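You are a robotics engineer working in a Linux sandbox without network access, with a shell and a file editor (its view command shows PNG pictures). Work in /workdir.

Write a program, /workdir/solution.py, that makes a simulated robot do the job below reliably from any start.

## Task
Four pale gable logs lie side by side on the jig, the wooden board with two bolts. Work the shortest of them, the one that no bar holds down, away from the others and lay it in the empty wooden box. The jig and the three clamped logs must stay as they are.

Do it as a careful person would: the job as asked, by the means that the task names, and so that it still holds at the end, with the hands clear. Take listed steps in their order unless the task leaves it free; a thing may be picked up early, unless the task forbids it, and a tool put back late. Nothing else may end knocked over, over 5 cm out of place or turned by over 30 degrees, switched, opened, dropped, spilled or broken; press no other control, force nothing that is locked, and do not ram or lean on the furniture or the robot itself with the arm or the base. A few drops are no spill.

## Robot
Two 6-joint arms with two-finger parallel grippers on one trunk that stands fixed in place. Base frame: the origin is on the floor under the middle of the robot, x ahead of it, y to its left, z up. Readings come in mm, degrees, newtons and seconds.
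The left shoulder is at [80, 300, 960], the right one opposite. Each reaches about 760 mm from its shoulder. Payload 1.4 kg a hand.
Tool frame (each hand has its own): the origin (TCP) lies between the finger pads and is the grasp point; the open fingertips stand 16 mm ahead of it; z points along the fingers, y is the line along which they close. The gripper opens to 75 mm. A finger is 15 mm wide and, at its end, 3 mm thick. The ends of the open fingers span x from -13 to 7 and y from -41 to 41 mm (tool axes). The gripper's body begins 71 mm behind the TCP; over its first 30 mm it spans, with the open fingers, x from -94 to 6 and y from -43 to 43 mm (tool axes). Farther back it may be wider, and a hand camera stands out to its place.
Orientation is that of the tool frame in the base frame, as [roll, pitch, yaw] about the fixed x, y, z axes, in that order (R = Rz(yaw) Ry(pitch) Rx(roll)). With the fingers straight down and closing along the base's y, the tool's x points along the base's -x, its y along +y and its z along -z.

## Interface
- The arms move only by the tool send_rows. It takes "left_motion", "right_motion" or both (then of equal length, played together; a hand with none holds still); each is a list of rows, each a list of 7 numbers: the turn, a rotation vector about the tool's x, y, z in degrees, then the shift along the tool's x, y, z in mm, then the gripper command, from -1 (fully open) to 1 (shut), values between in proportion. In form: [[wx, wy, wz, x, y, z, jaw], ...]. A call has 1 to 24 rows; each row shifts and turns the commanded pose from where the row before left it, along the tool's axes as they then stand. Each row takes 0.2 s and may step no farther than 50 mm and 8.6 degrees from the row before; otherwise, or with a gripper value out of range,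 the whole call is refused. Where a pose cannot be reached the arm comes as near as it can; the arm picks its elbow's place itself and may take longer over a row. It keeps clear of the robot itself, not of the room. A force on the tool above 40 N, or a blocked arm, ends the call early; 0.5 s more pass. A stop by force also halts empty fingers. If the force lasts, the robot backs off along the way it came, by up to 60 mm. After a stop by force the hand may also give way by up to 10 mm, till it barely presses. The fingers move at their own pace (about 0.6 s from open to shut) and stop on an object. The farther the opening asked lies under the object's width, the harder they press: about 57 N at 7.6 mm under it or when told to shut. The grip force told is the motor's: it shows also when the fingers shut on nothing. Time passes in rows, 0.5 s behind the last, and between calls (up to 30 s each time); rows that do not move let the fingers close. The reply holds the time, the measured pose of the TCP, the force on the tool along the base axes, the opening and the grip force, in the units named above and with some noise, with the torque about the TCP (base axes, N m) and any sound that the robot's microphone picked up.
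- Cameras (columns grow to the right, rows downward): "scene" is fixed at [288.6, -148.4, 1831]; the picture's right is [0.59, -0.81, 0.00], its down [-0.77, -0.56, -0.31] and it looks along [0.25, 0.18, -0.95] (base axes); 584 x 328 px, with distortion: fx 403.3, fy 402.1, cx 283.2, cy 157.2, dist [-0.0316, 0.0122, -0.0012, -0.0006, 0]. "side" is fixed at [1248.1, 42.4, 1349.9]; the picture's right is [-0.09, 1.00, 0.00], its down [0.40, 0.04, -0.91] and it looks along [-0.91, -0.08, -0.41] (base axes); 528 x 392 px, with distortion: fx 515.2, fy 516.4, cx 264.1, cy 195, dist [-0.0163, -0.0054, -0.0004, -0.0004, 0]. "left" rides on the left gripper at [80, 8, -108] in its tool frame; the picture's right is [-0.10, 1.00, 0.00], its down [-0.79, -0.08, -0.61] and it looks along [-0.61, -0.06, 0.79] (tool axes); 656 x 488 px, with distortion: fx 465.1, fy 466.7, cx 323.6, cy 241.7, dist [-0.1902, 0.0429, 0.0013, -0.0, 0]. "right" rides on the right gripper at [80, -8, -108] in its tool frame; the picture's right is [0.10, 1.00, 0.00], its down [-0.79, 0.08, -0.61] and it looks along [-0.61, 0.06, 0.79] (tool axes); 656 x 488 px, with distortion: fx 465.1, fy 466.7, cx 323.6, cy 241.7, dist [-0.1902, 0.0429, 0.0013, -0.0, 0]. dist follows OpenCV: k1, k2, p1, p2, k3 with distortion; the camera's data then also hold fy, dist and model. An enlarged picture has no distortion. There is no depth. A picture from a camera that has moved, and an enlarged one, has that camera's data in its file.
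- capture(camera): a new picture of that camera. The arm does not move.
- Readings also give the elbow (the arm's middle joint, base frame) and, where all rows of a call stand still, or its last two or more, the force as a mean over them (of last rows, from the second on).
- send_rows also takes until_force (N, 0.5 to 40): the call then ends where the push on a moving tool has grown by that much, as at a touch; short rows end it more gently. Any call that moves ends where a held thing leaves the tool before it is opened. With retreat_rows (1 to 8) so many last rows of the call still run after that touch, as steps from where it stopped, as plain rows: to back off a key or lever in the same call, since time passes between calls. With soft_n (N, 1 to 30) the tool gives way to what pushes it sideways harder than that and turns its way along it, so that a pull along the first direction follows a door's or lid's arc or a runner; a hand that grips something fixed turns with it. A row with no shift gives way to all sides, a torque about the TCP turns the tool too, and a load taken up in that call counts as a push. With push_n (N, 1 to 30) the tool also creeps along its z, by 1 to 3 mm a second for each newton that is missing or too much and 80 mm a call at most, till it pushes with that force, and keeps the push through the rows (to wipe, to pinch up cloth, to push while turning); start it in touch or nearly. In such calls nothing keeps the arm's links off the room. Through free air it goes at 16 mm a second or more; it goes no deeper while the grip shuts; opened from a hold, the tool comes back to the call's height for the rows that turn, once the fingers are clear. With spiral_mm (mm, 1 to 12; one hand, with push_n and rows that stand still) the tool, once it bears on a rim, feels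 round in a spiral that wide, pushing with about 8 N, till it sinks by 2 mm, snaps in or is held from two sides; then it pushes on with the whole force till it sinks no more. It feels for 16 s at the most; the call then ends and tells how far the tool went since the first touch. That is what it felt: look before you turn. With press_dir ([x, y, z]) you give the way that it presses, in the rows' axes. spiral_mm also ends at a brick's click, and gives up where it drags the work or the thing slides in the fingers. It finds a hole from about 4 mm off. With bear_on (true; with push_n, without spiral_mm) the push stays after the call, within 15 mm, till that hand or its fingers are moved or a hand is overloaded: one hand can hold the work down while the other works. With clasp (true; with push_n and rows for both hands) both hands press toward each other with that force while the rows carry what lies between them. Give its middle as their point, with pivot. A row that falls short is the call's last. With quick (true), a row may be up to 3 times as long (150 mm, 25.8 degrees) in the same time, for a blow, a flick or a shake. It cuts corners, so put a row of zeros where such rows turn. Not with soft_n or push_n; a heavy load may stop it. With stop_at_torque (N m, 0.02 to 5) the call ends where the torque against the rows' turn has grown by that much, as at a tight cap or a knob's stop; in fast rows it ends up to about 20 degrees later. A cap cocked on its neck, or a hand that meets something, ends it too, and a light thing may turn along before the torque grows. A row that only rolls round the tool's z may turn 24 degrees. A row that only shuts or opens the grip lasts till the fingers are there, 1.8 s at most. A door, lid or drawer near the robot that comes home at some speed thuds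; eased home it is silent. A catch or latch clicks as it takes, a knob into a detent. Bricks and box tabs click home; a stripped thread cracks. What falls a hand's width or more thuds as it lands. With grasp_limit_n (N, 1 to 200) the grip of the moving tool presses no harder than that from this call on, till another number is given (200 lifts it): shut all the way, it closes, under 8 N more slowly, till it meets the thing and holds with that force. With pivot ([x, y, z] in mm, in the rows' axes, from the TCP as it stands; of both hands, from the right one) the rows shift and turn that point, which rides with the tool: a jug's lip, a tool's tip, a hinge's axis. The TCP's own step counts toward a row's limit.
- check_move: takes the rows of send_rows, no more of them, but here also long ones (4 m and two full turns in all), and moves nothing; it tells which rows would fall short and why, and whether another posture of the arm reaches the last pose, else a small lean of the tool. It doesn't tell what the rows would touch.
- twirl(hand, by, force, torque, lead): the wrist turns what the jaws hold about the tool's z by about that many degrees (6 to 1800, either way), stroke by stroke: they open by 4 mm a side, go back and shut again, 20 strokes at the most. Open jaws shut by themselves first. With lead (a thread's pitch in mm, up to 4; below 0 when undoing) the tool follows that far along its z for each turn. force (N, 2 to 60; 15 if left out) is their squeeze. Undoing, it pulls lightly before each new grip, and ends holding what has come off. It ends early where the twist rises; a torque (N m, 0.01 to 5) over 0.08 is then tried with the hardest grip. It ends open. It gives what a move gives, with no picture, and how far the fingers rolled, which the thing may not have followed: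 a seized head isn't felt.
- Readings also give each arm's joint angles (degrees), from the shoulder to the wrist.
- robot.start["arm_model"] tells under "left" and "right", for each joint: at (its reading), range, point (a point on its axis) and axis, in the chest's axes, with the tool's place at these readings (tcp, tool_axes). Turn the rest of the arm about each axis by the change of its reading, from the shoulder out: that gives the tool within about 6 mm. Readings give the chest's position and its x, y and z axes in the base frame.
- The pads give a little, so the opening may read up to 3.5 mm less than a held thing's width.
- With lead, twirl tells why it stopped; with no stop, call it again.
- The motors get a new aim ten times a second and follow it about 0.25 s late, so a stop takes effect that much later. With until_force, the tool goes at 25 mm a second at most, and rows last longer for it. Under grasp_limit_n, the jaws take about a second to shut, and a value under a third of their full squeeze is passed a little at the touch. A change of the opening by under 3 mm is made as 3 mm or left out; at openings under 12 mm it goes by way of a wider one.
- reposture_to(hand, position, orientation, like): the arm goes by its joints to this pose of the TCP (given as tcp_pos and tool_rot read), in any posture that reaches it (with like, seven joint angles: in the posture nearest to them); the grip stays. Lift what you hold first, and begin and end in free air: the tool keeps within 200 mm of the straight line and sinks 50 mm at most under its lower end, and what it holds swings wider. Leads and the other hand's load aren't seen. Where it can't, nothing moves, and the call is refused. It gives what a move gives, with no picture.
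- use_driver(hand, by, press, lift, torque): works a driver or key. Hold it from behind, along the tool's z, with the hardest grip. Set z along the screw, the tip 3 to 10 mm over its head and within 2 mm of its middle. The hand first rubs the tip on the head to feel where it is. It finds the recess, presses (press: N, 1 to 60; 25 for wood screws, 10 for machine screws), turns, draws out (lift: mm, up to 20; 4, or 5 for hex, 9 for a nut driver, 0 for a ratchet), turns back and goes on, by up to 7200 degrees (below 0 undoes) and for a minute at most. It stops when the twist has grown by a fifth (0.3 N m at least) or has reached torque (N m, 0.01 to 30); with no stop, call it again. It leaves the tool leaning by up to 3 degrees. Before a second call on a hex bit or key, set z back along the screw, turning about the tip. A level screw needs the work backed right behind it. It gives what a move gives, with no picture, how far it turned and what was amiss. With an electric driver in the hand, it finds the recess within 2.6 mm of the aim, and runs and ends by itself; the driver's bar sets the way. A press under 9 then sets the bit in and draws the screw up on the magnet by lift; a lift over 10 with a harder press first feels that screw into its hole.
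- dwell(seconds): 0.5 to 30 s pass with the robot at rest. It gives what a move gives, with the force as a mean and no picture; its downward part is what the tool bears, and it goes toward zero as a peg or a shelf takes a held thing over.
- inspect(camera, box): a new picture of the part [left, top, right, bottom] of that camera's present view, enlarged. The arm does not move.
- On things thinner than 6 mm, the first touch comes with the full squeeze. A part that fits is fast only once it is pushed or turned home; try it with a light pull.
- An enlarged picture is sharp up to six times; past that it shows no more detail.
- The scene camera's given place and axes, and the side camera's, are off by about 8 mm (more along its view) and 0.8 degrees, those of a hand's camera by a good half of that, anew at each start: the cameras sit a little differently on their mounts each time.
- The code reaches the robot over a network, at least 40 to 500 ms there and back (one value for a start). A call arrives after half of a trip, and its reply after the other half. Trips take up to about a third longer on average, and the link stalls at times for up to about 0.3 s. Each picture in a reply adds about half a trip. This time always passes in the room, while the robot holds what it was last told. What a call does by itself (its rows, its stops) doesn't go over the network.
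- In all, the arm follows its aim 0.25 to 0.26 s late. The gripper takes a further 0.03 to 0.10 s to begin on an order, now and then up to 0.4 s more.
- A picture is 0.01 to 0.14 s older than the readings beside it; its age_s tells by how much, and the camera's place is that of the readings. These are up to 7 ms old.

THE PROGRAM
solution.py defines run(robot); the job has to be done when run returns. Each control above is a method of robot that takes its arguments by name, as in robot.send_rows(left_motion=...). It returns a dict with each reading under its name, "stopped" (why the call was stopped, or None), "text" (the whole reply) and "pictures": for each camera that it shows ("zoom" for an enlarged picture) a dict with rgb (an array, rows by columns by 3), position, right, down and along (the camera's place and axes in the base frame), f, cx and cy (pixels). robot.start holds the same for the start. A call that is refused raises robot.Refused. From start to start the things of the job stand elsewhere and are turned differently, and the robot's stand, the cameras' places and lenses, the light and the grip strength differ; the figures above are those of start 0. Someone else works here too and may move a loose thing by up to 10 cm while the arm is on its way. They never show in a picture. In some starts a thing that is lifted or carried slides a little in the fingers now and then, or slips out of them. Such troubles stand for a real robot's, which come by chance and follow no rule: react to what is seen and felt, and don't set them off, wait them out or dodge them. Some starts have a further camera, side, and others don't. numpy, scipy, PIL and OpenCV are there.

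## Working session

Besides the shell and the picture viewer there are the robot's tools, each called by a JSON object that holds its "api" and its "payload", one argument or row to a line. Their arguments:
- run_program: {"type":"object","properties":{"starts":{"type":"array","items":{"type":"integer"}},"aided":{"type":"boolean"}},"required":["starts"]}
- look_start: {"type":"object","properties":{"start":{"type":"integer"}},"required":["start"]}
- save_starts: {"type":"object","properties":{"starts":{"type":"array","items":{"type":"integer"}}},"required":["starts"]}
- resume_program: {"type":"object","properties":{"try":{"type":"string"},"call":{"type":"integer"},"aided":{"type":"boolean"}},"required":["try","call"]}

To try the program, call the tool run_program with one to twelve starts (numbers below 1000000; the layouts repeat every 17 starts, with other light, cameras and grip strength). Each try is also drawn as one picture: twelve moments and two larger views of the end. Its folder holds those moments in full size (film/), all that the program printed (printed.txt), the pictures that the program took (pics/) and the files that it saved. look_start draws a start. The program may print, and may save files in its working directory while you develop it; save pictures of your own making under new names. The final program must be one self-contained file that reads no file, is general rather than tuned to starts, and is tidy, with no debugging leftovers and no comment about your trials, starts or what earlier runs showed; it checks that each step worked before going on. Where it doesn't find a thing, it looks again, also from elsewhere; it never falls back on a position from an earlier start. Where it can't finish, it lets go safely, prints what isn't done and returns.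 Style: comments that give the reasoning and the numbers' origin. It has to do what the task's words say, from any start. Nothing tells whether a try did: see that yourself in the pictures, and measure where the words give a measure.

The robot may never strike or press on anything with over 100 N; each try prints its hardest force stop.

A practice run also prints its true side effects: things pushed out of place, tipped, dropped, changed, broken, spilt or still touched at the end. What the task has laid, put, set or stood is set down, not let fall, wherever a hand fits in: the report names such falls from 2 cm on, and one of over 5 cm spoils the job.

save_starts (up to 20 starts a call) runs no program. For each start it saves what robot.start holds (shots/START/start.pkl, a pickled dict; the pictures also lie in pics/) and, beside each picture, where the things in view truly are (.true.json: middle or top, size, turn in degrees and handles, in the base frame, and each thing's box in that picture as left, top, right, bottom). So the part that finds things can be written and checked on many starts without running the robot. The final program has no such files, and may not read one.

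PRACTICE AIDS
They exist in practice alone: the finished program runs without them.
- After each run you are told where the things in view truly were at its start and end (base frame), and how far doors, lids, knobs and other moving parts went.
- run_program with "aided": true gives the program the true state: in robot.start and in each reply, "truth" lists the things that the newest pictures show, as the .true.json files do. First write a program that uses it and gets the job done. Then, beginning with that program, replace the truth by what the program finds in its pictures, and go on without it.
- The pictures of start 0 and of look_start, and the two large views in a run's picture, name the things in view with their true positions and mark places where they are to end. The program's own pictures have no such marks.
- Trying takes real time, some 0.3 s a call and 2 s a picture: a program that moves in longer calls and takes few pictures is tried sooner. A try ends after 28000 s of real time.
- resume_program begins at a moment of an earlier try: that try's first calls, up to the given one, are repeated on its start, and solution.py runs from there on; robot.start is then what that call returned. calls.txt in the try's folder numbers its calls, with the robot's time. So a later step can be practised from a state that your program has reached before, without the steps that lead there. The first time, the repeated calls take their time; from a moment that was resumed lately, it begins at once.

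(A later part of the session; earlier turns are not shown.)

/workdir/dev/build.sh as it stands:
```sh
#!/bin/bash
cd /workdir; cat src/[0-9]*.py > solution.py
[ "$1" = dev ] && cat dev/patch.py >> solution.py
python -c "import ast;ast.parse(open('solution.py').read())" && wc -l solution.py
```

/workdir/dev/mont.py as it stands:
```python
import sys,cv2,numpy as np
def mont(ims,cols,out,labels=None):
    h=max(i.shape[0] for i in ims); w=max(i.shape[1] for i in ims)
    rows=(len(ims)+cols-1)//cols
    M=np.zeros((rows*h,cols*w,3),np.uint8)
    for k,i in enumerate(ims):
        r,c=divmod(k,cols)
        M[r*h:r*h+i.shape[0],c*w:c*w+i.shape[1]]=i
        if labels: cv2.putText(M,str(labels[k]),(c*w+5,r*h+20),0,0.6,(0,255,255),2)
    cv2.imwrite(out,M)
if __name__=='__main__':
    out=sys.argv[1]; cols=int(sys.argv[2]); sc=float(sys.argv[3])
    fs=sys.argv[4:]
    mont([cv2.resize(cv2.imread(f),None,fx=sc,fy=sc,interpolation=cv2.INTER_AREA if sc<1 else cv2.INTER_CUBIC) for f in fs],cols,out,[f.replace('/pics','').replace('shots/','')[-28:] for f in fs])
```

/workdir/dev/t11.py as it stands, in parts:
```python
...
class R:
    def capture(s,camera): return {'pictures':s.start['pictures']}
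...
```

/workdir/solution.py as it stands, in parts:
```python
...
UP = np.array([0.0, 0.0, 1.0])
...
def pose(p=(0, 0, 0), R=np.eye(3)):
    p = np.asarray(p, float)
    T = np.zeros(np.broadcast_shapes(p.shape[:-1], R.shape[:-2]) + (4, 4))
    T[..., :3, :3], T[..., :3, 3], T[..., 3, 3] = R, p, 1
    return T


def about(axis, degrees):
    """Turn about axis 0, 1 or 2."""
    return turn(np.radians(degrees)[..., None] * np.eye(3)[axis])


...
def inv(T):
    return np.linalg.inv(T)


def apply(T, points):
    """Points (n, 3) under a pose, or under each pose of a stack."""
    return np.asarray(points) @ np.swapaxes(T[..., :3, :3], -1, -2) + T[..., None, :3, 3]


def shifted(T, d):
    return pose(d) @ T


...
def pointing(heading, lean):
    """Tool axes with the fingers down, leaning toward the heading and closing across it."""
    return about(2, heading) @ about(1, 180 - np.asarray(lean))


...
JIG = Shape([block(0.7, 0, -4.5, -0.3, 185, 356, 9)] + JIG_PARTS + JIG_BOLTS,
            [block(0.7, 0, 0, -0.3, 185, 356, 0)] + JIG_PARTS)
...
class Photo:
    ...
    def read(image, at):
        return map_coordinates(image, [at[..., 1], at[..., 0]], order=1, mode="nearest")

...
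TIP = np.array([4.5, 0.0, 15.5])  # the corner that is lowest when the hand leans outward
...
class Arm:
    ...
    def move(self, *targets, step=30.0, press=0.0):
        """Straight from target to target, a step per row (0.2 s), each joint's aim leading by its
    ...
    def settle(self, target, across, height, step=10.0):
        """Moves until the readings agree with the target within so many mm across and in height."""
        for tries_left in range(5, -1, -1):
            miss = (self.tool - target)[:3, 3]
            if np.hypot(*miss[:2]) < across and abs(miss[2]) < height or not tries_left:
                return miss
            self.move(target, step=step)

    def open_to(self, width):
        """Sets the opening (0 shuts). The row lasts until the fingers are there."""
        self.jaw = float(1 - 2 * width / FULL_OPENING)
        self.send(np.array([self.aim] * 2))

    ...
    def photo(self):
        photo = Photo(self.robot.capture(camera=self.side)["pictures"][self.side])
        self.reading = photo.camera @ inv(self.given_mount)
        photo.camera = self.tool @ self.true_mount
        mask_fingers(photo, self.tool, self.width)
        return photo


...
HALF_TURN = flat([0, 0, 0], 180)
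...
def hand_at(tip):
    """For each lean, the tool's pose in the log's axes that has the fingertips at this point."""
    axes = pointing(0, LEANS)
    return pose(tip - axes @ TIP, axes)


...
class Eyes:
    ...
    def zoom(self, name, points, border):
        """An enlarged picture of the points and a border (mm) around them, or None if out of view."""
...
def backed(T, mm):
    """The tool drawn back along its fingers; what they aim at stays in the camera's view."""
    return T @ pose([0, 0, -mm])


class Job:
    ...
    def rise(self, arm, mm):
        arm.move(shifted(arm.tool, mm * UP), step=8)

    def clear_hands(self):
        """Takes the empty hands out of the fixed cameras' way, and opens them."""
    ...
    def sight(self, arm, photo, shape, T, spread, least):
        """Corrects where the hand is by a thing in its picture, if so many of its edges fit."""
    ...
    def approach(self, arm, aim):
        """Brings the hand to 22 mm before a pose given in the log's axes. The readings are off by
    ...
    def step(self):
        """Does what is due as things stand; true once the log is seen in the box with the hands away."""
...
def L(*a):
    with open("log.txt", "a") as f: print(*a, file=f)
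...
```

{"api": "run_program", "payload": {
  "starts": [7,3,14]
}}

```text
start 7: the program crashed; ended at 26 s after 19 calls; force stops 0; side effects: none; picture: runs/011_start7/film.png
truly, at the start (base frame, mm): shortest gable log middle [586.0, 221.0, 887.0], turned -60.0 degrees; kit box top [628.0, -59.0, 875.0], turned -1.0 degrees; short gable log middle [602.0, 231.0, 888.0], turned -60.0 degrees; long gable log middle [619.0, 241.0, 890.0], turned -60.0 degrees; longest gable log middle [636.0, 251.0, 891.0], turned -60.0 degrees; long hold-down bar middle [659.0, 247.0, 906.0], turned -33.0 degrees; left wing nut middle [661.0, 245.0, 921.0], turned -90.0 degrees; small parts jig middle [667.0, 280.0, 905.0], turned -90.0 degrees; heel block middle [665.0, 121.0, 893.0], turned -60.0 degrees; heel block middle [717.0, 211.0, 897.0], turned -120.0 degrees; kit box middle [628.0, -59.0, 900.0], turned -1.0 degrees; sanding block middle [800.0, -320.0, 885.0], turned -82.0 degrees; eraser middle [785.0, 440.0, 876.0], turned -102.0 degrees; pine offcut middle [791.0, -140.0, 877.0], turned -133.0 degrees; pine offcut middle [800.0, -95.0, 877.0], turned -9.0 degrees
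truly, at the end (base frame, mm): shortest gable log middle [586.0, 221.0, 887.0], turned -60.0 degrees; kit box top [628.0, -59.0, 875.0], turned -1.0 degrees; short gable log middle [602.0, 231.0, 888.0], turned -60.0 degrees; long gable log middle [619.0, 241.0, 890.0], turned -60.0 degrees; longest gable log middle [636.0, 251.0, 891.0], turned -60.0 degrees; long hold-down bar middle [659.0, 247.0, 906.0], turned -33.0 degrees; left wing nut middle [661.0, 245.0, 921.0], turned -90.0 degrees; small parts jig middle [667.0, 280.0, 905.0], turned -90.0 degrees; heel block middle [717.0, 211.0, 897.0], turned -120.0 degrees; heel block middle [665.0, 121.0, 893.0], turned -60.0 degrees; eraser middle [785.0, 440.0, 876.0], turned -102.0 degrees; kit box middle [628.0, -59.0, 900.0], turned -1.0 degrees; right wing nut middle [830.0, 0.0, 878.0], turned -90.0 degrees; pencil middle [905.0, 500.0, 874.0], turned -66.0 degrees; table insert middle [950.0, 200.0, 865.0], turned -90.0 degrees; pine offcut middle [794.0, -50.0, 877.0], turned -125.0 degrees
Traceback (most recent call last):
  File "solution.py", line 1205, in run
    try: job.step()
         ~~~~~~~~^^
  File "solution.py", line 1101, in step
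    self.drag()
    ~~~~~~~~~^^
  File "solution.py", line 1175, in _drag
    self.approach(arm, press)
    ~~~~~~~~~~~~~^^^^^^^^^^^^
  File "solution.py", line 999, in approach
    raise Setback("the log is not where it was seen")
<run_path>.Setback: the log is not where it was seen

start 3: the program ran to its end; ended at 57 s after 36 calls; force stops 0; side effects: none; picture: runs/011_start3/film.png
truly, at the start (base frame, mm): shortest gable log middle [536.0, 121.0, 887.0], turned -60.0 degrees; kit box top [563.0, -208.0, 875.0], turned -120.0 degrees; short gable log middle [552.0, 131.0, 888.0], turned -60.0 degrees; long gable log middle [569.0, 141.0, 890.0], turned -60.0 degrees; longest gable log middle [586.0, 151.0, 891.0], turned -60.0 degrees; small parts jig middle [617.0, 180.0, 905.0], turned -90.0 degrees; long hold-down bar middle [609.0, 147.0, 906.0], turned -33.0 degrees; left wing nut middle [611.0, 145.0, 921.0], turned -90.0 degrees; kit box middle [563.0, -208.0, 900.0], turned -120.0 degrees; heel block middle [667.0, 111.0, 897.0], turned -120.0 degrees; eraser middle [735.0, 340.0, 876.0], turned -102.0 degrees; heel block middle [615.0, 21.0, 893.0], turned -60.0 degrees; pine offcut middle [741.0, -240.0, 877.0], turned -133.0 degrees
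truly, at the end (base frame, mm): shortest gable log middle [549.0, 91.0, 888.0], turned -55.0 degrees; kit box top [563.0, -208.0, 875.0], turned -120.0 degrees; short gable log middle [552.0, 131.0, 888.0], turned -60.0 degrees; long gable log middle [569.0, 141.0, 890.0], turned -60.0 degrees; longest gable log middle [586.0, 151.0, 891.0], turned -60.0 degrees; left wing nut middle [611.0, 145.0, 921.0], turned -90.0 degrees; long hold-down bar middle [609.0, 147.0, 906.0], turned -33.0 degrees; small parts jig middle [617.0, 180.0, 905.0], turned -90.0 degrees; heel block middle [615.0, 21.0, 893.0], turned -60.0 degrees; heel block middle [667.0, 111.0, 897.0], turned -120.0 degrees; kit box middle [563.0, -208.0, 900.0], turned -120.0 degrees; eraser middle [735.0, 340.0, 876.0], turned -102.0 degrees; right wing nut middle [780.0, -100.0, 878.0], turned -90.0 degrees; pine offcut middle [744.0, -150.0, 877.0], turned -125.0 degrees; pine offcut middle [750.0, -195.0, 877.0], turned -9.0 degrees; table insert middle [900.0, 100.0, 865.0], turned -90.0 degrees

start 14: the program crashed; ended at 31 s after 19 calls; force stops 0; side effects: none; picture: runs/011_start14/film.png
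truly, at the start (base frame, mm): shortest gable log middle [586.0, 171.0, 887.0], turned -60.0 degrees; kit box top [675.0, -161.0, 875.0], turned 98.0 degrees; short gable log middle [602.0, 181.0, 888.0], turned -60.0 degrees; long gable log middle [619.0, 191.0, 890.0], turned -60.0 degrees; longest gable log middle [636.0, 201.0, 891.0], turned -60.0 degrees; long hold-down bar middle [659.0, 197.0, 906.0], turned -33.0 degrees; small parts jig middle [667.0, 230.0, 905.0], turned -90.0 degrees; left wing nut middle [661.0, 195.0, 921.0], turned -90.0 degrees; kit box middle [675.0, -161.0, 900.0], turned 98.0 degrees; heel block middle [717.0, 161.0, 897.0], turned -120.0 degrees; heel block middle [665.0, 71.0, 893.0], turned -60.0 degrees; sanding block middle [800.0, -370.0, 885.0], turned -82.0 degrees; pine offcut middle [791.0, -190.0, 877.0], turned -133.0 degrees; pine offcut middle [800.0, -145.0, 877.0], turned -9.0 degrees; pine offcut middle [794.0, -100.0, 877.0], turned -125.0 degrees
truly, at the end (base frame, mm): shortest gable log middle [586.0, 171.0, 887.0], turned -60.0 degrees; kit box top [675.0, -161.0, 875.0], turned 98.0 degrees; short gable log middle [602.0, 181.0, 888.0], turned -60.0 degrees; long gable log middle [619.0, 191.0, 890.0], turned -60.0 degrees; longest gable log middle [636.0, 201.0, 891.0], turned -60.0 degrees; long hold-down bar middle [659.0, 197.0, 906.0], turned -33.0 degrees; left wing nut middle [661.0, 195.0, 921.0], turned -90.0 degrees; small parts jig middle [667.0, 230.0, 905.0], turned -90.0 degrees; heel block middle [717.0, 161.0, 897.0], turned -120.0 degrees; heel block middle [665.0, 71.0, 893.0], turned -60.0 degrees; right wing nut middle [830.0, -50.0, 878.0], turned -90.0 degrees; table insert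 middle [950.0, 150.0, 865.0], turned -90.0 degrees; pine offcut middle [794.0, -100.0, 877.0], turned -125.0 degrees; kit box middle [675.0, -161.0, 900.0], turned 98.0 degrees
Traceback (most recent call last):
  File "solution.py", line 1205, in run
    try: job.step()
         ~~~~~~~~^^
  File "solution.py", line 1101, in step
    self.drag()
    ~~~~~~~~~^^
  File "solution.py", line 1175, in _drag
    self.approach(arm, press)
    ~~~~~~~~~~~~~^^^^^^^^^^^^
  File "solution.py", line 999, in approach
    raise Setback("the log is not where it was seen")
<run_path>.Setback: the log is not where it was seen
```

```bash
cd /workdir && for s in 7 3 14; do echo == $s; grep -E "EXP|!!" runs/011_start$s/log.txt | tail -22 | sed 's/  */ /g' | cut -c1-240; done; ls runs/011_start7/*.jpg | tail -2
```

```text
== 7
== 3
EXP down tip [-68.1 0.8 -8.8] tip in log [-68.1 0.8 -8.8] log [ 0. 0. -0.] [-0. 0. 0.] 0.00
EXP touch tip [-61.8 -2.6 -11.3] tip in log [-62.9 -2.8 -11.4] log [ 1.2 -0.6 0.1] [-0.1 0. -0.7] 0.56
EXP d12 tip [-49.5 -6.5 -11.4] tip in log [-63.4 -7. -11.6] log [14.1 0.1 -0.1] [-0.1 0.3 -0.4] 0.42
EXP d24 tip [-37.2 -11.1 -7.9] tip in log [-63.6 -11.6 -8. ] log [26.5 0.4 -0.3] [-0.1 0.4 -0.1] 0.43
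EXP d36 tip [-30.1 -21. -11.3] tip in log [-63.3 -12.5 -11.7] log [32.2 -3.6 -0.2] [-0.1 0.5 4.5] 0.51
EXP d48 tip [-17.8 -25.9 -11.7] tip in log [-87.2 -18.7 -13.5] log [68. -0.6 -0.4] [-0. 1.5 4.4] 0.63
EXP d60 tip [ -5.5 -30.2 -10.4] tip in log [-73.2 -24.2 -11.5] log [66.1 -0.9 -0.5] [-0.1 1.2 3.9] 0.39
== 14
runs/011_start7/f011.jpg
runs/011_start7/f012.jpg
```

```bash
cd /workdir; tail -12 runs/011_start7/log.txt | sed 's/  */ /g' | cut -c1-200; tail -8 runs/011_start14/log.txt | sed 's/  */ /g' | cut -c1-200; ls runs/011_start3/*.jpg | tail -16 | xargs -n1 basename | tr '\n' ' '; python dev/mont.py dev/m1.png 3 0.7 runs/011_start7/f008.jpg runs/011_start7/f010.jpg runs/011_start7/f012.jpg runs/011_start3/f015.jpg runs/011_start3/f017.jpg runs/011_start3/f019.jpg runs/011_start3/f021.jpg runs/011_start3/f023.jpg runs/011_start3/f025.jpg
```

```text
 l move to [509.9 318.5 962.1] err [-1. -0.8 3.8] [-0.2 -0.6 0.1] q [ -9.3 25.7 78.8 56.4 57.8 -64.3] lead [ 0.2 0.2 -0.3 0. -0.2 -0.5] w 0.0 
 fit#7 JIG 0.50 d [10.4 5.7 20.9] [-1.4 -4.1 -0.8]
 sight True error [-6.3 -9.6 -8.3] [1.4 4.1 0.9]
 fit#8 LOG 0.36 d [0.7 0. 0.1] [ 0.1 -0. -0.1]
 l move to [525.5 298.4 928.5] err [-0.7 -0.8 0.4] [ 0.1 0.3 -0.1] q [ -8.1 28.2 82.7 46.3 56.4 -63.5] lead [ 0.1 0.5 0.6 -0.7 -0.5 0.3] w 0.0 
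 fit#9 JIG 0.52 d [-0.1 -0.7 -0.2] [-0. -0.1 -0.1]
 sight True error [-6.1 -9.2 -7.9] [1.5 4.2 1. ]
 fit#10 LOG 0.39 d [ 0. -0. 0.1] [ 0.1 -0. -0.2]
 l move to [534.9 286. 907.8] err [-0.1 -0.4 -0.6] [ 0.1 -0. 0.1] q [ -6.3 30.4 84.8 40.8 57. -61.8] lead [ 0.1 0.6 0.3 -0.4 0.3 0.2] w 0.0 
 fit#11 JIG 0.47 d [-0.2 -0.2 0.4] [-0.1 0.1 -0. ]
 sight True error [-5.9 -9.1 -8.6] [1.6 4. 1. ]
 fit#12 LOG 0.32 d [-0.2 0.1 0. ] [ 0. 0. -0.]
 l move to [534.6 268.8 928.8] err [ 0.1 -1.5 1.2] [-0.2 -0. 0.2] q [ 0. 26.9 85.1 41.5 62.2 -55.8] lead [ 0.1 0.6 0.4 -0.2 0.3 -0.2] w 0.0 
 fit#9 JIG 0.51 d [ 0.3 -1.2 0.9] [-0.3 -0.3 0.1]
 sight True error [ 1.6 14.1 -5.3] [-1. 3.8 1.2]
 fit#10 LOG 0.43 d [-0.1 -0.2 0.1] [ 0.1 0. -0.1]
 l move to [543.7 256.3 908. ] err [-0.9 0.5 1.3] [0.1 0.1 0.3] q [ 1.6 29.3 86.4 37. 62.9 -54.2] lead [ 0.2 0.8 0.4 -0.6 0.2 0.1] w 0.0 
 fit#11 JIG 0.50 d [-0.1 -0.8 -0. ] [-0.1 0.1 0. ]
 sight True error [ 1.6 14.9 -5.5] [-0.8 3.7 1.2]
 fit#12 LOG 0.27 d [-0.2 0.2 -0.1] [-0.1 0. 0. ]
f011.jpg f012.jpg f013.jpg f014.jpg f015.jpg f016.jpg f017.jpg f018.jpg f019.jpg f020.jpg f021.jpg f022.jpg f023.jpg f024.jpg f025.jpg f026.jpg 
```

View /workdir/dev/m1.png

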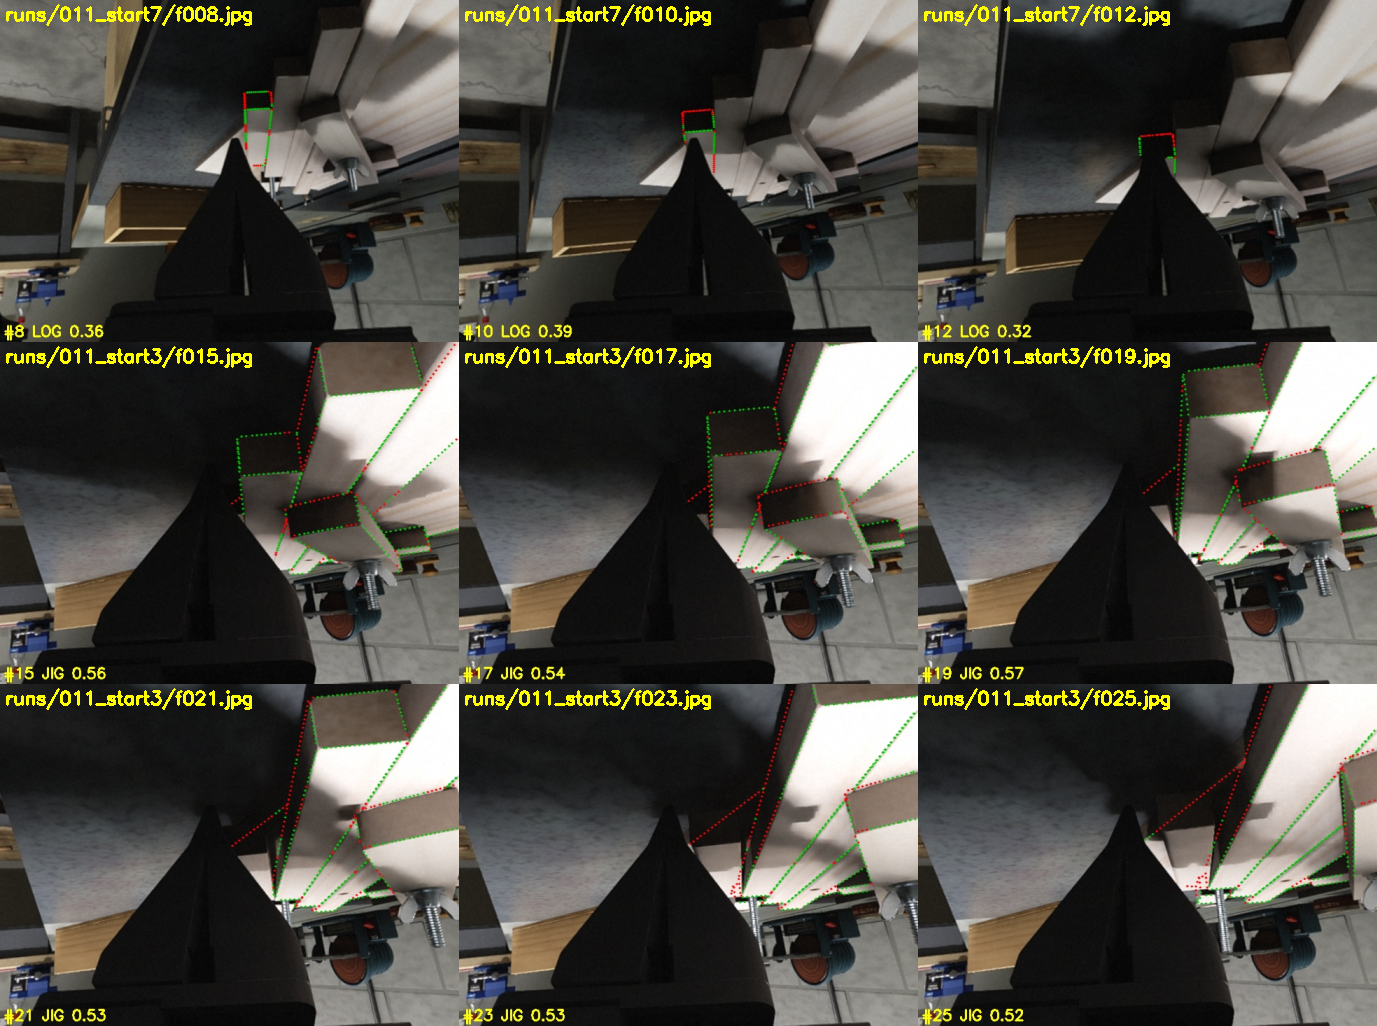

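```bash
cd /workdir && python - <<'EOF'
import json,glob
f=sorted(glob.glob('shots/7/pics/*scene*true.json'))
print(f); print(open(f[0]).read()[:700])
EOF
cat > dev/exp3.py <<'EOF'

def _true(robot):
    r = robot.capture(camera="left")
    t = r["truth"]
    t = t if isinstance(t, list) else t.get("things", t)
    for x in t:
        if "shortest" in str(x.get("name", "")): return x
    return t
def _drag(self):
    bench = self.bench
    if bench.log[0, 0] < 0: bench.log = bench.log @ HALF_TURN
    arm = self.arms[0]
    L("TRUTH", _true(arm.robot))
    raise SystemExit
Job.drag = _drag
def run(robot):
    L("T0", robot.start["truth"])
    L("T1", _true(robot))
EOF
dev/build.sh dev; cat dev/exp3.py >> solution.py
```

```text
['shots/7/pics/000_scene.true.json']
{"time_s": 0.0, "things": [{"name": "shortest gable log", "centre": [586.0, 221.0, 887.0], "size": [107.0, 19.0, 14.0], "yaw": -60.0, "tilt": 5, "foot_top_z": [877.0, 897.0], "box": [164, 159, 206, 202]}, {"name": "kit box", "top": [628.0, -59.0, 875.0], "size": [222.0, 122.0], "yaw": -1.0}, {"name": "short gable log", "centre": [602.0, 231.0, 888.0], "size": [177.0, 19.0, 14.0], "yaw": -60.0, "tilt": 5, "foot_top_z": [877.0, 900.0], "box": [152, 142, 211, 206]}, {"name": "long gable log", "centre": [619.0, 241.0, 890.0], "size": [248.0, 19.0, 14.0], "yaw": -60.0, "tilt": 5, "foot_top_z": [877.0, 903.0], "box": [151, 125, 215, 194]}, {"name": "longest gable log", "centre": [636.0, 251.0, 891
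1167 solution.py
```

{"api": "run_program", "payload": {
  "starts": [7],
  "aided": true
}}

```text
start 7: the program ran to its end; ended at 0 s after 1 calls; force stops 0; side effects: none; picture: runs/012_start7/film.png
truly, at the start (base frame, mm): shortest gable log middle [586.0, 221.0, 887.0], turned -60.0 degrees; kit box top [628.0, -59.0, 875.0], turned -1.0 degrees; short gable log middle [602.0, 231.0, 888.0], turned -60.0 degrees; long gable log middle [619.0, 241.0, 890.0], turned -60.0 degrees; longest gable log middle [636.0, 251.0, 891.0], turned -60.0 degrees; long hold-down bar middle [659.0, 247.0, 906.0], turned -33.0 degrees; left wing nut middle [661.0, 245.0, 921.0], turned -90.0 degrees; small parts jig middle [667.0, 280.0, 905.0], turned -90.0 degrees; heel block middle [665.0, 121.0, 893.0], turned -60.0 degrees; heel block middle [717.0, 211.0, 897.0], turned -120.0 degrees; kit box middle [628.0, -59.0, 900.0], turned -1.0 degrees; sanding block middle [800.0, -320.0, 885.0], turned -82.0 degrees; eraser middle [785.0, 440.0, 876.0], turned -102.0 degrees; pine offcut middle [791.0, -140.0, 877.0], turned -133.0 degrees; pine offcut middle [800.0, -95.0, 877.0], turned -9.0 degrees
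truly, at the end (base frame, mm): shortest gable log middle [586.0, 221.0, 887.0], turned -60.0 degrees; kit box top [628.0, -59.0, 875.0], turned -1.0 degrees; short gable log middle [602.0, 231.0, 888.0], turned -60.0 degrees; long gable log middle [619.0, 241.0, 890.0], turned -60.0 degrees; longest gable log middle [636.0, 251.0, 891.0], turned -60.0 degrees; long hold-down bar middle [659.0, 247.0, 906.0], turned -33.0 degrees; left wing nut middle [661.0, 245.0, 921.0], turned -90.0 degrees; small parts jig middle [667.0, 280.0, 905.0], turned -90.0 degrees; heel block middle [665.0, 121.0, 893.0], turned -60.0 degrees; heel block middle [717.0, 211.0, 897.0], turned -120.0 degrees; kit box middle [628.0, -59.0, 900.0], turned -1.0 degrees; sanding block middle [800.0, -320.0, 885.0], turned -82.0 degrees; eraser middle [785.0, 440.0, 876.0], turned -102.0 degrees; pine offcut middle [791.0, -140.0, 877.0], turned -133.0 degrees; pine offcut middle [800.0, -95.0, 877.0], turned -9.0 degrees
```

```bash
cd /workdir && cut -c1-900 runs/012_start7/log.txt
```

```text
T0 [{'name': 'shortest gable log', 'centre': [586.0, 221.0, 887.0], 'size': [107.0, 19.0, 14.0], 'yaw': -60.0, 'tilt': 5, 'foot_top_z': [877.0, 897.0]}, {'name': 'kit box', 'top': [628.0, -59.0, 875.0], 'size': [222.0, 122.0], 'yaw': -1.0}, {'name': 'short gable log', 'centre': [602.0, 231.0, 888.0], 'size': [177.0, 19.0, 14.0], 'yaw': -60.0, 'tilt': 5, 'foot_top_z': [877.0, 900.0]}, {'name': 'long gable log', 'centre': [619.0, 241.0, 890.0], 'size': [248.0, 19.0, 14.0], 'yaw': -60.0, 'tilt': 5, 'foot_top_z': [877.0, 903.0]}, {'name': 'longest gable log', 'centre': [636.0, 251.0, 891.0], 'size': [318.0, 19.0, 14.0], 'yaw': -60.0, 'tilt': 4, 'foot_top_z': [877.0, 905.0]}, {'name': 'long hold-down bar',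 'centre': [659.0, 247.0, 906.0], 'size': [172.0, 27.0, 12.0], 'yaw': -33.0, 'tilt': 4, 'foot_top_z': [894.0, 918.0]}, {'name': 'left wing nut', 'centre': [661.0, 245.0, 921.0], 'size': [19.
T1 {'name': 'shortest gable log', 'centre': [586.0, 221.0, 887.0], 'size': [107.0, 19.0, 14.0], 'yaw': -60.0, 'tilt': 5, 'foot_top_z': [877.0, 897.0]}
```

```bash
cd /workdir && cat > dev/exp3.py <<'EOF'

def _true(robot):
    for cam in ("left", "scene"):
        for x in robot.capture(camera=cam)["truth"]:
            if "shortest" in x["name"]: return np.r_[x["centre"], x["yaw"]]
    return np.zeros(4)
VARIANTS = [(34,0,0,22),(34,0,0,45),(34,0,0,12),(22,0,0,22),(34,0,7,22),(34,12,0,22),(34,-12,0,22),(34,12,36,22),(34,25,18,22),(43,0,0,22),(34,0,0,22)]
def _drag(self):
    bench = self.bench
    if bench.log[0, 0] < 0: bench.log = bench.log @ HALF_TURN
    arm = self.arms[0]
    arm.open_to(0)
    self.approach(arm, hand_at([15, 0, 7])[4])
    log0 = bench.log.copy()
    for n, (lean, roll, w, press) in enumerate(VARIANTS):
        axes = about(0, roll) @ pointing(0, lean)
        x0, d = (8, 24) if n % 2 == 0 else (32, -24)
        target = log0 @ pose(np.array([x0, 0.5, 7]) - axes @ (TIP + [0, (w / 2 if roll else 0), 0]), axes)
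        arm.move(shifted(target, 18 * UP), step=8)
        arm.open_to(w)
        arm.settle(shifted(target, 14 * UP), 3, 5)
        self.sight(arm, arm.photo(), JIG, bench.jig, (1.5, 5), 0.3)
        arm.settle(shifted(target, 4 * UP), 1.5, 4, step=5)
        arm.move(target, step=2, press=8)
        arm.move(target, press=press)
        a, ta = _true(arm.robot), arm.tool
        arm.move(shifted(target, d * log0[:3, 0]), step=3, press=press)
        b, tb = _true(arm.robot), arm.tool
        L("EXP", (lean, roll, w, press), "dir", d, "tip moved", (tb - ta)[:3, 3] @ log0[:3, :3], "at", (ta-target)[:3,3] @ log0[:3,:3], "log moved", (b - a)[:3] @ log0[:3, :3], b[3])
        self.rise(arm, 22)
    raise SystemExit
Job.drag = _drag
def run(robot):
    job = Job(robot)
    try: job.step()
    except SystemExit: pass
EOF
dev/build.sh dev; cat dev/exp3.py >> solution.py
```

```text
1167 solution.py
```

{"api": "run_program", "payload": {
  "starts": [7,3,1],
  "aided": true
}}

```text
start 7: the program ran to its end; ended at 148 s after 137 calls; force stops 0; side effects: none; picture: runs/013_start7/film.png
truly, at the start (base frame, mm): shortest gable log middle [586.0, 221.0, 887.0], turned -60.0 degrees; kit box top [628.0, -59.0, 875.0], turned -1.0 degrees; short gable log middle [602.0, 231.0, 888.0], turned -60.0 degrees; long gable log middle [619.0, 241.0, 890.0], turned -60.0 degrees; longest gable log middle [636.0, 251.0, 891.0], turned -60.0 degrees; long hold-down bar middle [659.0, 247.0, 906.0], turned -33.0 degrees; left wing nut middle [661.0, 245.0, 921.0], turned -90.0 degrees; small parts jig middle [667.0, 280.0, 905.0], turned -90.0 degrees; heel block middle [665.0, 121.0, 893.0], turned -60.0 degrees; heel block middle [717.0, 211.0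, 897.0], turned -120.0 degrees; kit box middle [628.0, -59.0, 900.0], turned -1.0 degrees; sanding block middle [800.0, -320.0, 885.0], turned -82.0 degrees; eraser middle [785.0, 440.0, 876.0], turned -102.0 degrees; pine offcut middle [791.0, -140.0, 877.0], turned -133.0 degrees; pine offcut middle [800.0, -95.0, 877.0], turned -9.0 degrees
truly, at the end (base frame, mm): shortest gable log middle [585.0, 219.0, 887.0], turned -60.0 degrees; kit box top [628.0, -59.0, 875.0], turned -1.0 degrees; short gable log middle [602.0, 231.0, 888.0], turned -60.0 degrees; long gable log middle [619.0, 241.0, 890.0], turned -60.0 degrees; longest gable log middle [636.0, 251.0, 891.0], turned -60.0 degrees; left wing nut middle [661.0, 245.0, 921.0], turned -90.0 degrees; long hold-down bar middle [659.0, 247.0, 906.0], turned -33.0 degrees; small parts jig middle [667.0, 280.0, 905.0], turned -90.0 degrees; heel block middle [665.0, 121.0, 893.0], turned -60.0 degrees; heel block middle [717.0, 211.0, 897.0], turned -120.0 degrees; kit box middle [628.0, -59.0, 900.0], turned -1.0 degrees; eraser middle [785.0, 440.0, 876.0], turned -102.0 degrees; right wing nut middle [830.0, 0.0, 878.0], turned -90.0 degrees; pine offcut middle [794.0, -50.0, 877.0], turned -125.0 degrees; table insert middle [950.0, 200.0, 865.0], turned -90.0 degrees; pine offcut middle [800.0, -95.0, 877.0], turned -9.0 degrees

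start 3: the program ran to its end; ended at 194 s after 145 calls; force stops 0; side effects: none; picture: runs/013_start3/film.png
truly, at the start (base frame, mm): shortest gable log middle [536.0, 121.0, 887.0], turned -60.0 degrees; kit box top [563.0, -208.0, 875.0], turned -120.0 degrees; short gable log middle [552.0, 131.0, 888.0], turned -60.0 degrees; long gable log middle [569.0, 141.0, 890.0], turned -60.0 degrees; longest gable log middle [586.0, 151.0, 891.0], turned -60.0 degrees; small parts jig middle [617.0, 180.0, 905.0], turned -90.0 degrees; long hold-down bar middle [609.0, 147.0, 906.0], turned -33.0 degrees; left wing nut middle [611.0, 145.0, 921.0], turned -90.0 degrees; kit box middle [563.0, -208.0, 900.0], turned -120.0 degrees; heel block middle [667.0, 111.0, 897.0], turned -120.0 degrees; eraser middle [735.0, 340.0, 876.0], turned -102.0 degrees; heel block middle [615.0, 21.0, 893.0], turned -60.0 degrees; pine offcut middle [741.0, -240.0, 877.0], turned -133.0 degrees
truly, at the end (base frame, mm): shortest gable log middle [537.0, 118.0, 887.0], turned -59.0 degrees; kit box top [563.0, -208.0, 875.0], turned -120.0 degrees; short gable log middle [552.0, 131.0, 888.0], turned -60.0 degrees; long gable log middle [569.0, 141.0, 890.0], turned -60.0 degrees; longest gable log middle [586.0, 151.0, 891.0], turned -60.0 degrees; left wing nut middle [611.0, 145.0, 921.0], turned -90.0 degrees; long hold-down bar middle [609.0, 147.0, 906.0], turned -33.0 degrees; heel block middle [615.0, 21.0, 893.0], turned -60.0 degrees; small parts jig middle [617.0, 180.0, 905.0], turned -90.0 degrees; heel block middle [667.0, 111.0, 897.0], turned -120.0 degrees; eraser middle [735.0, 340.0, 876.0], turned -102.0 degrees; kit box middle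 [563.0, -208.0, 900.0], turned -120.0 degrees; right wing nut middle [780.0, -100.0, 878.0], turned -90.0 degrees; pine offcut middle [744.0, -150.0, 877.0], turned -125.0 degrees; table insert middle [900.0, 100.0, 865.0], turned -90.0 degrees; pine offcut middle [750.0, -195.0, 877.0], turned -9.0 degrees

start 1: the program ran to its end; ended at 143 s after 134 calls; force stops 0; side effects: none; picture: runs/013_start1/film.png
truly, at the start (base frame, mm): shortest gable log middle [536.0, 221.0, 887.0], turned -60.0 degrees; kit box top [501.0, -151.0, 875.0], turned 84.0 degrees; short gable log middle [552.0, 231.0, 888.0], turned -60.0 degrees; long gable log middle [569.0, 241.0, 890.0], turned -60.0 degrees; longest gable log middle [586.0, 251.0, 891.0], turned -60.0 degrees; long hold-down bar middle [609.0, 247.0, 906.0], turned -33.0 degrees; left wing nut middle [611.0, 245.0, 921.0], turned -90.0 degrees; small parts jig middle [617.0, 280.0, 905.0], turned -90.0 degrees; kit box middle [501.0, -151.0, 900.0], turned 84.0 degrees; heel block middle [615.0, 121.0, 893.0], turned -60.0 degrees; heel block middle [667.0, 211.0, 897.0], turned -120.0 degrees; eraser middle [735.0, 440.0, 876.0], turned -102.0 degrees; sanding block middle [750.0, -320.0, 885.0], turned -82.0 degrees
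truly, at the end (base frame, mm): shortest gable log middle [532.0, 221.0, 887.0], turned -59.0 degrees; kit box top [501.0, -151.0, 875.0], turned 84.0 degrees; short gable log middle [553.0, 231.0, 888.0], turned -60.0 degrees; long gable log middle [570.0, 241.0, 890.0], turned -60.0 degrees; longest gable log middle [586.0, 251.0, 891.0], turned -60.0 degrees; left wing nut middle [611.0, 245.0, 921.0], turned -90.0 degrees; long hold-down bar middle [609.0, 247.0, 906.0], turned -33.0 degrees; heel block middle [615.0, 121.0, 893.0], turned -60.0 degrees; small parts jig middle [617.0, 280.0, 905.0], turned -90.0 degrees; heel block middle [667.0, 211.0, 897.0], turned -120.0 degrees; kit box middle [501.0, -151.0, 900.0], turned 84.0 degrees; eraser middle [735.0, 440.0, 876.0], turned -102.0 degrees; right wing nut middle [780.0, 0.0, 878.0], turned -90.0 degrees; pine offcut middle [744.0, -50.0, 877.0], turned -125.0 degrees; table insert middle [900.0, 200.0, 865.0], turned -90.0 degrees; pine offcut middle [750.0, -95.0, 877.0], turned -9.0 degrees
```

```bash
cd /workdir && for s in 7 3 1; do echo == $s; grep -E "EXP|!!" runs/013_start$s/log.txt | sed 's/  */ /g' | cut -c1-240; done
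```

```text
== 7
EXP (34, 0, 0, 22) dir 24 tip moved [12.2 -0.4 -1. ] at [-0.6 -0.3 0.2] log moved [ 0.9 -0.5 0. ] -60.0
EXP (34, 0, 0, 45) dir -24 tip moved [-15.8 -1.5 0.9] at [-0.3 -1.9 -1.3] log moved [-0.9 0.5 -0. ] -60.0
EXP (34, 0, 0, 12) dir 24 tip moved [16.9 0.1 -0.6] at [ 0.1 -1.3 1.2] log moved [ 3.6 0.2 -0.1] -60.0
EXP (22, 0, 0, 22) dir -24 tip moved [-15.6 -0.7 0.6] at [-1.2 -2. -1.7] log moved [-1.4 -0.3 0.1] -60.0
EXP (34, 0, 7, 22) dir 24 tip moved [11.3 -0.7 -0.4] at [-1.4 -1. -1.5] log moved [0. 0. 0.] -60.0
EXP (34, 12, 0, 22) dir -24 tip moved [-17.9 -0.4 1.2] at [-0.8 -1.3 -0.8] log moved [0. 0. 0.] -60.0
EXP (34, -12, 0, 22) dir 24 tip moved [13.4 0.3 -0.2] at [-1.8 -1.9 -2.4] log moved [ 0.9 -0.5 0. ] -60.0
EXP (34, 12, 36, 22) dir -24 tip moved [-19.1 -1.2 1.3] at [-0.7 -0.4 -1.2] log moved [-1.4 -0.3 0.1] -60.0
EXP (34, 25, 18, 22) dir 24 tip moved [18.9 2.7 -0.6] at [-3.4 0.5 -2.1] log moved [ 1.4 0.3 -0.1] -60.0
EXP (43, 0, 0, 22) dir -24 tip moved [-20. -5.4 0.9] at [0. 0.8 0.1] log moved [-1.9 -1.2 0.2] -60.0
EXP (34, 0, 0, 22) dir 24 tip moved [12.6 0.1 -1.3] at [-1. -0.7 0. ] log moved [ 1.4 0.3 -0.1] -60.0
== 3
EXP (34, 0, 0, 22) dir 24 tip moved [14.4 -0.9 0.5] at [-0.6 0. -0. ] log moved [ 1.4 0.4 -0.1] -60.0
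EXP (34, 0, 0, 45) dir -24 tip moved [-13.4 -1.1 0.3] at [-1.3 -0.4 -1. ] log moved [0. 0. 0.] -60.0
EXP (34, 0, 0, 12) dir 24 tip moved [19. -1.3 -0.1] at [0.2 1.5 1.5] log moved [ 3.6 0.2 -0.2] -60.0
EXP (22, 0, 0, 22) dir -24 tip moved [-14.7 -0.1 0.1] at [-1.1 -0.9 -0.4] log moved [-1.4 -0.4 0.1] -60.0
EXP (34, 0, 7, 22) dir 24 tip moved [15.3 0.2 0.7] at [-1.2 0.4 -0.4] log moved [ 1.4 0.4 -0.1] -60.0
EXP (34, 12, 0, 22) dir -24 tip moved [-18.3 -1.6 -0.3] at [-2.6 -0.7 0.9] log moved [-1.4 -0.4 0.1] -60.0
EXP (34, -12, 0, 22) dir 24 tip moved [12.4 -1.9 -0. ] at [-0.2 0.4 1.2] log moved [ 1.4 0.4 -0.1] -60.0
EXP (34, 12, 36, 22) dir -24 tip moved [-19.7 -0.8 0.5] at [-1. -1.1 -0.9] log moved [-0.5 -0.9 0.1] -60.0
EXP (34, 25, 18, 22) dir 24 tip moved [16.6 1.7 0.1] at [ 1. 1. -0.1] log moved [ 1.4 0.4 -0.1] -59.0
EXP (43, 0, 0, 22) dir -24 tip moved [-20.3 -3.1 0.6] at [-0.9 0.8 0.4] log moved [-2.7 -0.7 0.2] -59.0
EXP (34, 0, 0, 22) dir 24 tip moved [16.3 -1.3 0.4] at [-3.1 0.3 0.2] log moved [ 1.4 0.4 -0.1] -59.0
== 1
EXP (34, 0, 0, 22) dir 24 tip moved [12.7 0.2 -0.1] at [-1.6 -2.2 -1. ] log moved [ 8.1 -0. -0.3] -60.0
EXP (34, 0, 0, 45) dir -24 tip moved [-14.5 -1.5 1.1] at [-1.6 -1.5 -2.8] log moved [-7.3 -2.7 0.5] -61.0
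EXP (34, 0, 0, 12) dir 24 tip moved [16.9 0.5 0. ] at [-0. -3. -0.2] log moved [ 9.4 0.3 -0.4] -60.0
EXP (22, 0, 0, 22) dir -24 tip moved [-11.3 -0.9 1.3] at [-3.7 -0.7 -0.7] log moved [-5. -0.6 0.2] -60.0
EXP (34, 0, 7, 22) dir 24 tip moved [13.3 -3.1 0.4] at [-2.3 -2.3 -1.8] log moved [ 6.8 1.8 -0.4] -60.0
EXP (34, 12, 0, 22) dir -24 tip moved [-16.5 -0.4 0.8] at [-2.4 -1.1 -0.6] log moved [-10. -3.4 0.6] -61.0
EXP (34, -12, 0, 22) dir 24 tip moved [11.7 -1.6 -1. ] at [-1.7 -1.2 0.1] log moved [ 6.3 1. -0.3] -60.0
EXP (34, 12, 36, 22) dir -24 tip moved [-17.5 -0.7 1. ] at [-1.6 -0.9 -0.9] log moved [-10.8 -0.7 0.5] -60.0
EXP (34, 25, 18, 22) dir 24 tip moved [16.3 4.6 -0.2] at [-0.4 -0.7 -0.5] log moved [ 5.6 3.7 -0.5] -60.0
EXP (43, 0, 0, 22) dir -24 tip moved [-20.4 -1.7 -1. ] at [-0.2 -1.2 0.3] log moved [-11. -3. -0.4] -60.0
EXP (34, 0, 0, 22) dir 24 tip moved [12.8 -2.5 -1.2] at [-1.9 -0.3 0.8] log moved [7.2 0.5 0.7] -59.0
```

```bash
cd /workdir && cat > dev/exp4.py <<'EOF'

def _true(robot):
    for cam in ("left", "scene"):
        for x in robot.capture(camera=cam)["truth"]:
            if "shortest" in x["name"]: return np.r_[x["centre"], x["yaw"], x.get("tilt", 0)]
    return np.zeros(5)
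def _drag(self):
    bench = self.bench
    if bench.log[0, 0] < 0: bench.log = bench.log @ HALF_TURN
    arm = self.arms[0]
    press = hand_at([67, 0.5, -3.5])[4]
    arm.open_to(0)
    self.approach(arm, press)
    target = bench.log @ press
    log0 = bench.log.copy()
    a = _true(arm.robot)
    def look(tag):
        b = _true(arm.robot)
        tip = apply(arm.tool, [TIP])[0]
        L("EXP", tag, "tip", apply(inv(log0), [tip])[0], "log moved", (b-a)[:3] @ about(2, -60), "yaw, tilt", b[3:])
    arm.move(backed(target, 6), step=5)
    arm.settle(target, 2, 2.5, step=4)
    look("down")
    for d in (30, 50, 70, 90, 105, 120):
        arm.move(shifted(target, -d * log0[:3, 0]), step=4)
        look(f"d{d}")
    self.rise(arm, 35)
    self.clear_hands()
    self.eyes.zoom("scene", log0[None, :3, 3], 160)
    raise SystemExit
Job.drag = _drag
def run(robot):
    job = Job(robot)
    try: job.step()
    except SystemExit: pass
EOF
dev/build.sh dev; cat dev/exp4.py >> solution.py
```

```text
1167 solution.py
```

{"api": "run_program", "payload": {
  "starts": [7,3,1],
  "aided": true
}}

```text
start 7: the program ran to its end; ended at 49 s after 39 calls; force stops 0; side effects: none; picture: runs/014_start7/film.png
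truly, at the start (base frame, mm): shortest gable log middle [586.0, 221.0, 887.0], turned -60.0 degrees; kit box top [628.0, -59.0, 875.0], turned -1.0 degrees; short gable log middle [602.0, 231.0, 888.0], turned -60.0 degrees; long gable log middle [619.0, 241.0, 890.0], turned -60.0 degrees; longest gable log middle [636.0, 251.0, 891.0], turned -60.0 degrees; long hold-down bar middle [659.0, 247.0, 906.0], turned -33.0 degrees; left wing nut middle [661.0, 245.0, 921.0], turned -90.0 degrees; small parts jig middle [667.0, 280.0, 905.0], turned -90.0 degrees; heel block middle [665.0, 121.0, 893.0], turned -60.0 degrees; heel block middle [717.0, 211.0, 897.0], turned -120.0 degrees; kit box middle [628.0, -59.0, 900.0], turned -1.0 degrees; sanding block middle [800.0, -320.0, 885.0], turned -82.0 degrees; eraser middle [785.0, 440.0, 876.0], turned -102.0 degrees; pine offcut middle [791.0, -140.0, 877.0], turned -133.0 degrees; pine offcut middle [800.0, -95.0, 877.0], turned -9.0 degrees
truly, at the end (base frame, mm): shortest gable log middle [537.0, 260.0, 882.0], turned -52.0 degrees; kit box top [628.0, -59.0, 875.0], turned -1.0 degrees; short gable log middle [602.0, 231.0, 888.0], turned -60.0 degrees; long gable log middle [619.0, 241.0, 890.0], turned -60.0 degrees; longest gable log middle [636.0, 251.0, 891.0], turned -60.0 degrees; long hold-down bar middle [659.0, 247.0, 906.0], turned -33.0 degrees; left wing nut middle [661.0, 245.0, 921.0], turned -90.0 degrees; small parts jig middle [667.0, 280.0, 905.0], turned -90.0 degrees; heel block middle [664.0, 121.0, 893.0], turned -60.0 degrees; heel block middle [717.0, 211.0, 897.0], turned -120.0 degrees

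start 3: the program ran to its end; ended at 63 s after 40 calls; force stops 0; side effects: none; picture: runs/014_start3/film.png
truly, at the start (base frame, mm): shortest gable log middle [536.0, 121.0, 887.0], turned -60.0 degrees; kit box top [563.0, -208.0, 875.0], turned -120.0 degrees; short gable log middle [552.0, 131.0, 888.0], turned -60.0 degrees; long gable log middle [569.0, 141.0, 890.0], turned -60.0 degrees; longest gable log middle [586.0, 151.0, 891.0], turned -60.0 degrees; small parts jig middle [617.0, 180.0, 905.0], turned -90.0 degrees; long hold-down bar middle [609.0, 147.0, 906.0], turned -33.0 degrees; left wing nut middle [611.0, 145.0, 921.0], turned -90.0 degrees; kit box middle [563.0, -208.0, 900.0], turned -120.0 degrees; heel block middle [667.0, 111.0, 897.0], turned -120.0 degrees; eraser middle [735.0, 340.0, 876.0], turned -102.0 degrees; heel block middle [615.0, 21.0, 893.0], turned -60.0 degrees; pine offcut middle [741.0, -240.0, 877.0], turned -133.0 degrees
truly, at the end (base frame, mm): shortest gable log middle [488.0, 159.0, 882.0], turned -50.0 degrees; kit box top [563.0, -208.0, 875.0], turned -120.0 degrees; kit box middle [563.0, -208.0, 900.0], turned -120.0 degrees; short gable log middle [552.0, 131.0, 888.0], turned -60.0 degrees; long gable log middle [569.0, 141.0, 890.0], turned -60.0 degrees; longest gable log middle [586.0, 151.0, 891.0], turned -60.0 degrees; small parts jig middle [617.0, 180.0, 905.0], turned -90.0 degrees; long hold-down bar middle [609.0, 147.0, 906.0], turned -33.0 degrees; left wing nut middle [611.0, 145.0, 921.0], turned -90.0 degrees; eraser middle [735.0, 340.0, 876.0], turned -102.0 degrees; heel block middle [667.0, 111.0, 897.0], turned -120.0 degrees

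start 1: the program ran to its end; ended at 47 s after 39 calls; force stops 0; side effects: none; picture: runs/014_start1/film.png
truly, at the start (base frame, mm): shortest gable log middle [536.0, 221.0, 887.0], turned -60.0 degrees; kit box top [501.0, -151.0, 875.0], turned 84.0 degrees; short gable log middle [552.0, 231.0, 888.0], turned -60.0 degrees; long gable log middle [569.0, 241.0, 890.0], turned -60.0 degrees; longest gable log middle [586.0, 251.0, 891.0], turned -60.0 degrees; long hold-down bar middle [609.0, 247.0, 906.0], turned -33.0 degrees; left wing nut middle [611.0, 245.0, 921.0], turned -90.0 degrees; small parts jig middle [617.0, 280.0, 905.0], turned -90.0 degrees; kit box middle [501.0, -151.0, 900.0], turned 84.0 degrees; heel block middle [615.0, 121.0, 893.0], turned -60.0 degrees; heel block middle [667.0, 211.0, 897.0], turned -120.0 degrees; eraser middle [735.0, 440.0, 876.0], turned -102.0 degrees; sanding block middle [750.0, -320.0, 885.0], turned -82.0 degrees
truly, at the end (base frame, mm): shortest gable log middle [482.0, 272.0, 877.0], turned -54.0 degrees; kit box top [501.0, -151.0, 875.0], turned 84.0 degrees; short gable log middle [553.0, 231.0, 888.0], turned -60.0 degrees; kit box middle [501.0, -151.0, 900.0], turned 84.0 degrees; long gable log middle [569.0, 241.0, 890.0], turned -60.0 degrees; longest gable log middle [586.0, 251.0, 891.0], turned -60.0 degrees; left wing nut middle [611.0, 245.0, 921.0], turned -90.0 degrees; long hold-down bar middle [609.0, 247.0, 906.0], turned -33.0 degrees; small parts jig middle [617.0, 280.0, 905.0], turned -90.0 degrees; heel block middle [615.0, 121.0, 893.0], turned -60.0 degrees; heel block middle [667.0, 211.0, 897.0], turned -120.0 degrees
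```

```bash
cd /workdir && for s in 7 3 1; do echo == $s; grep -E "EXP|!!" runs/014_start$s/log.txt | sed 's/  */ /g' | cut -c1-240; done; ls runs/014_start7/pics | tail -12 | tr '\n' ' '
```

```text
== 7
EXP down tip [67.7 1.1 -4.1] log moved [0. 0. 0.] yaw, tilt [-60. 5.]
EXP d30 tip [38.1 1.1 -5.4] log moved [-26.5 -7.8 -3. ] yaw, tilt [-56. 11.]
EXP d50 tip [16.6 1.1 -2.8] log moved [-44. -16.2 -4. ] yaw, tilt [-54. 8.]
EXP d70 tip [-0.8 2. 0.4] log moved [-57.3 -21.2 -5. ] yaw, tilt [-51. 7.]
EXP d90 tip [-23.7 1.4 -4.7] log moved [-57.8 -22.1 -5. ] yaw, tilt [-51. 7.]
EXP d105 tip [-39.2 0.3 -3.9] log moved [-58.3 -22.9 -5. ] yaw, tilt [-52. 7.]
EXP d120 tip [-54.9 -0.6 -4.3] log moved [-58.3 -22.9 -5. ] yaw, tilt [-52. 7.]
== 3
EXP down tip [67. 1.1 -3.9] log moved [0. 0. 0.] yaw, tilt [-60. 5.]
EXP d30 tip [38.8 1.7 -3.5] log moved [-23.6 -4.9 -2. ] yaw, tilt [-56. 9.]
EXP d50 tip [17.1 0.4 -3.5] log moved [-43.5 -15.3 -4. ] yaw, tilt [-53. 8.]
EXP d70 tip [-1.1 2.5 -1.4] log moved [-56.4 -21.7 -5. ] yaw, tilt [-49. 7.]
EXP d90 tip [-23.8 0.1 -4.2] log moved [-56.9 -22.6 -5. ] yaw, tilt [-50. 6.]
EXP d105 tip [-36.9 2.2 -3. ] log moved [-56.9 -22.6 -5. ] yaw, tilt [-50. 6.]
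EXP d120 tip [-52.1 2.4 -1.5] log moved [-56.9 -22.6 -5. ] yaw, tilt [-50. 6.]
== 1
EXP down tip [66.2 -0.3 -3.8] log moved [0. 0. 0.] yaw, tilt [-60. 5.]
EXP d30 tip [39.3 1.1 -2.9] log moved [-21.2 -2.8 -1. ] yaw, tilt [-58. 7.]
EXP d50 tip [16.6 1.3 -4.6] log moved [-43.3 -13.1 -4. ] yaw, tilt [-55. 8.]
EXP d70 tip [-1.1 1.5 -1.7] log moved [-56.6 -18.1 -5. ] yaw, tilt [-53. 7.]
EXP d90 tip [-22.3 1.7 -2.6] log moved [-70.7 -20.4 -10. ] yaw, tilt [-53. 0.]
EXP d105 tip [-38.8 -1.1 -5.6] log moved [-71.2 -21.3 -10. ] yaw, tilt [-54. 0.]
EXP d120 tip [-54. -0.8 -3.9] log moved [-71.2 -21.3 -10. ] yaw, tilt [-54. 0.]
031_left.json 031_left.png 033_left.json 033_left.png 036_left.json 036_left.png 038_left.json 038_left.png 040_left.json 040_left.png 046_zoom.json 046_zoom.png 
```

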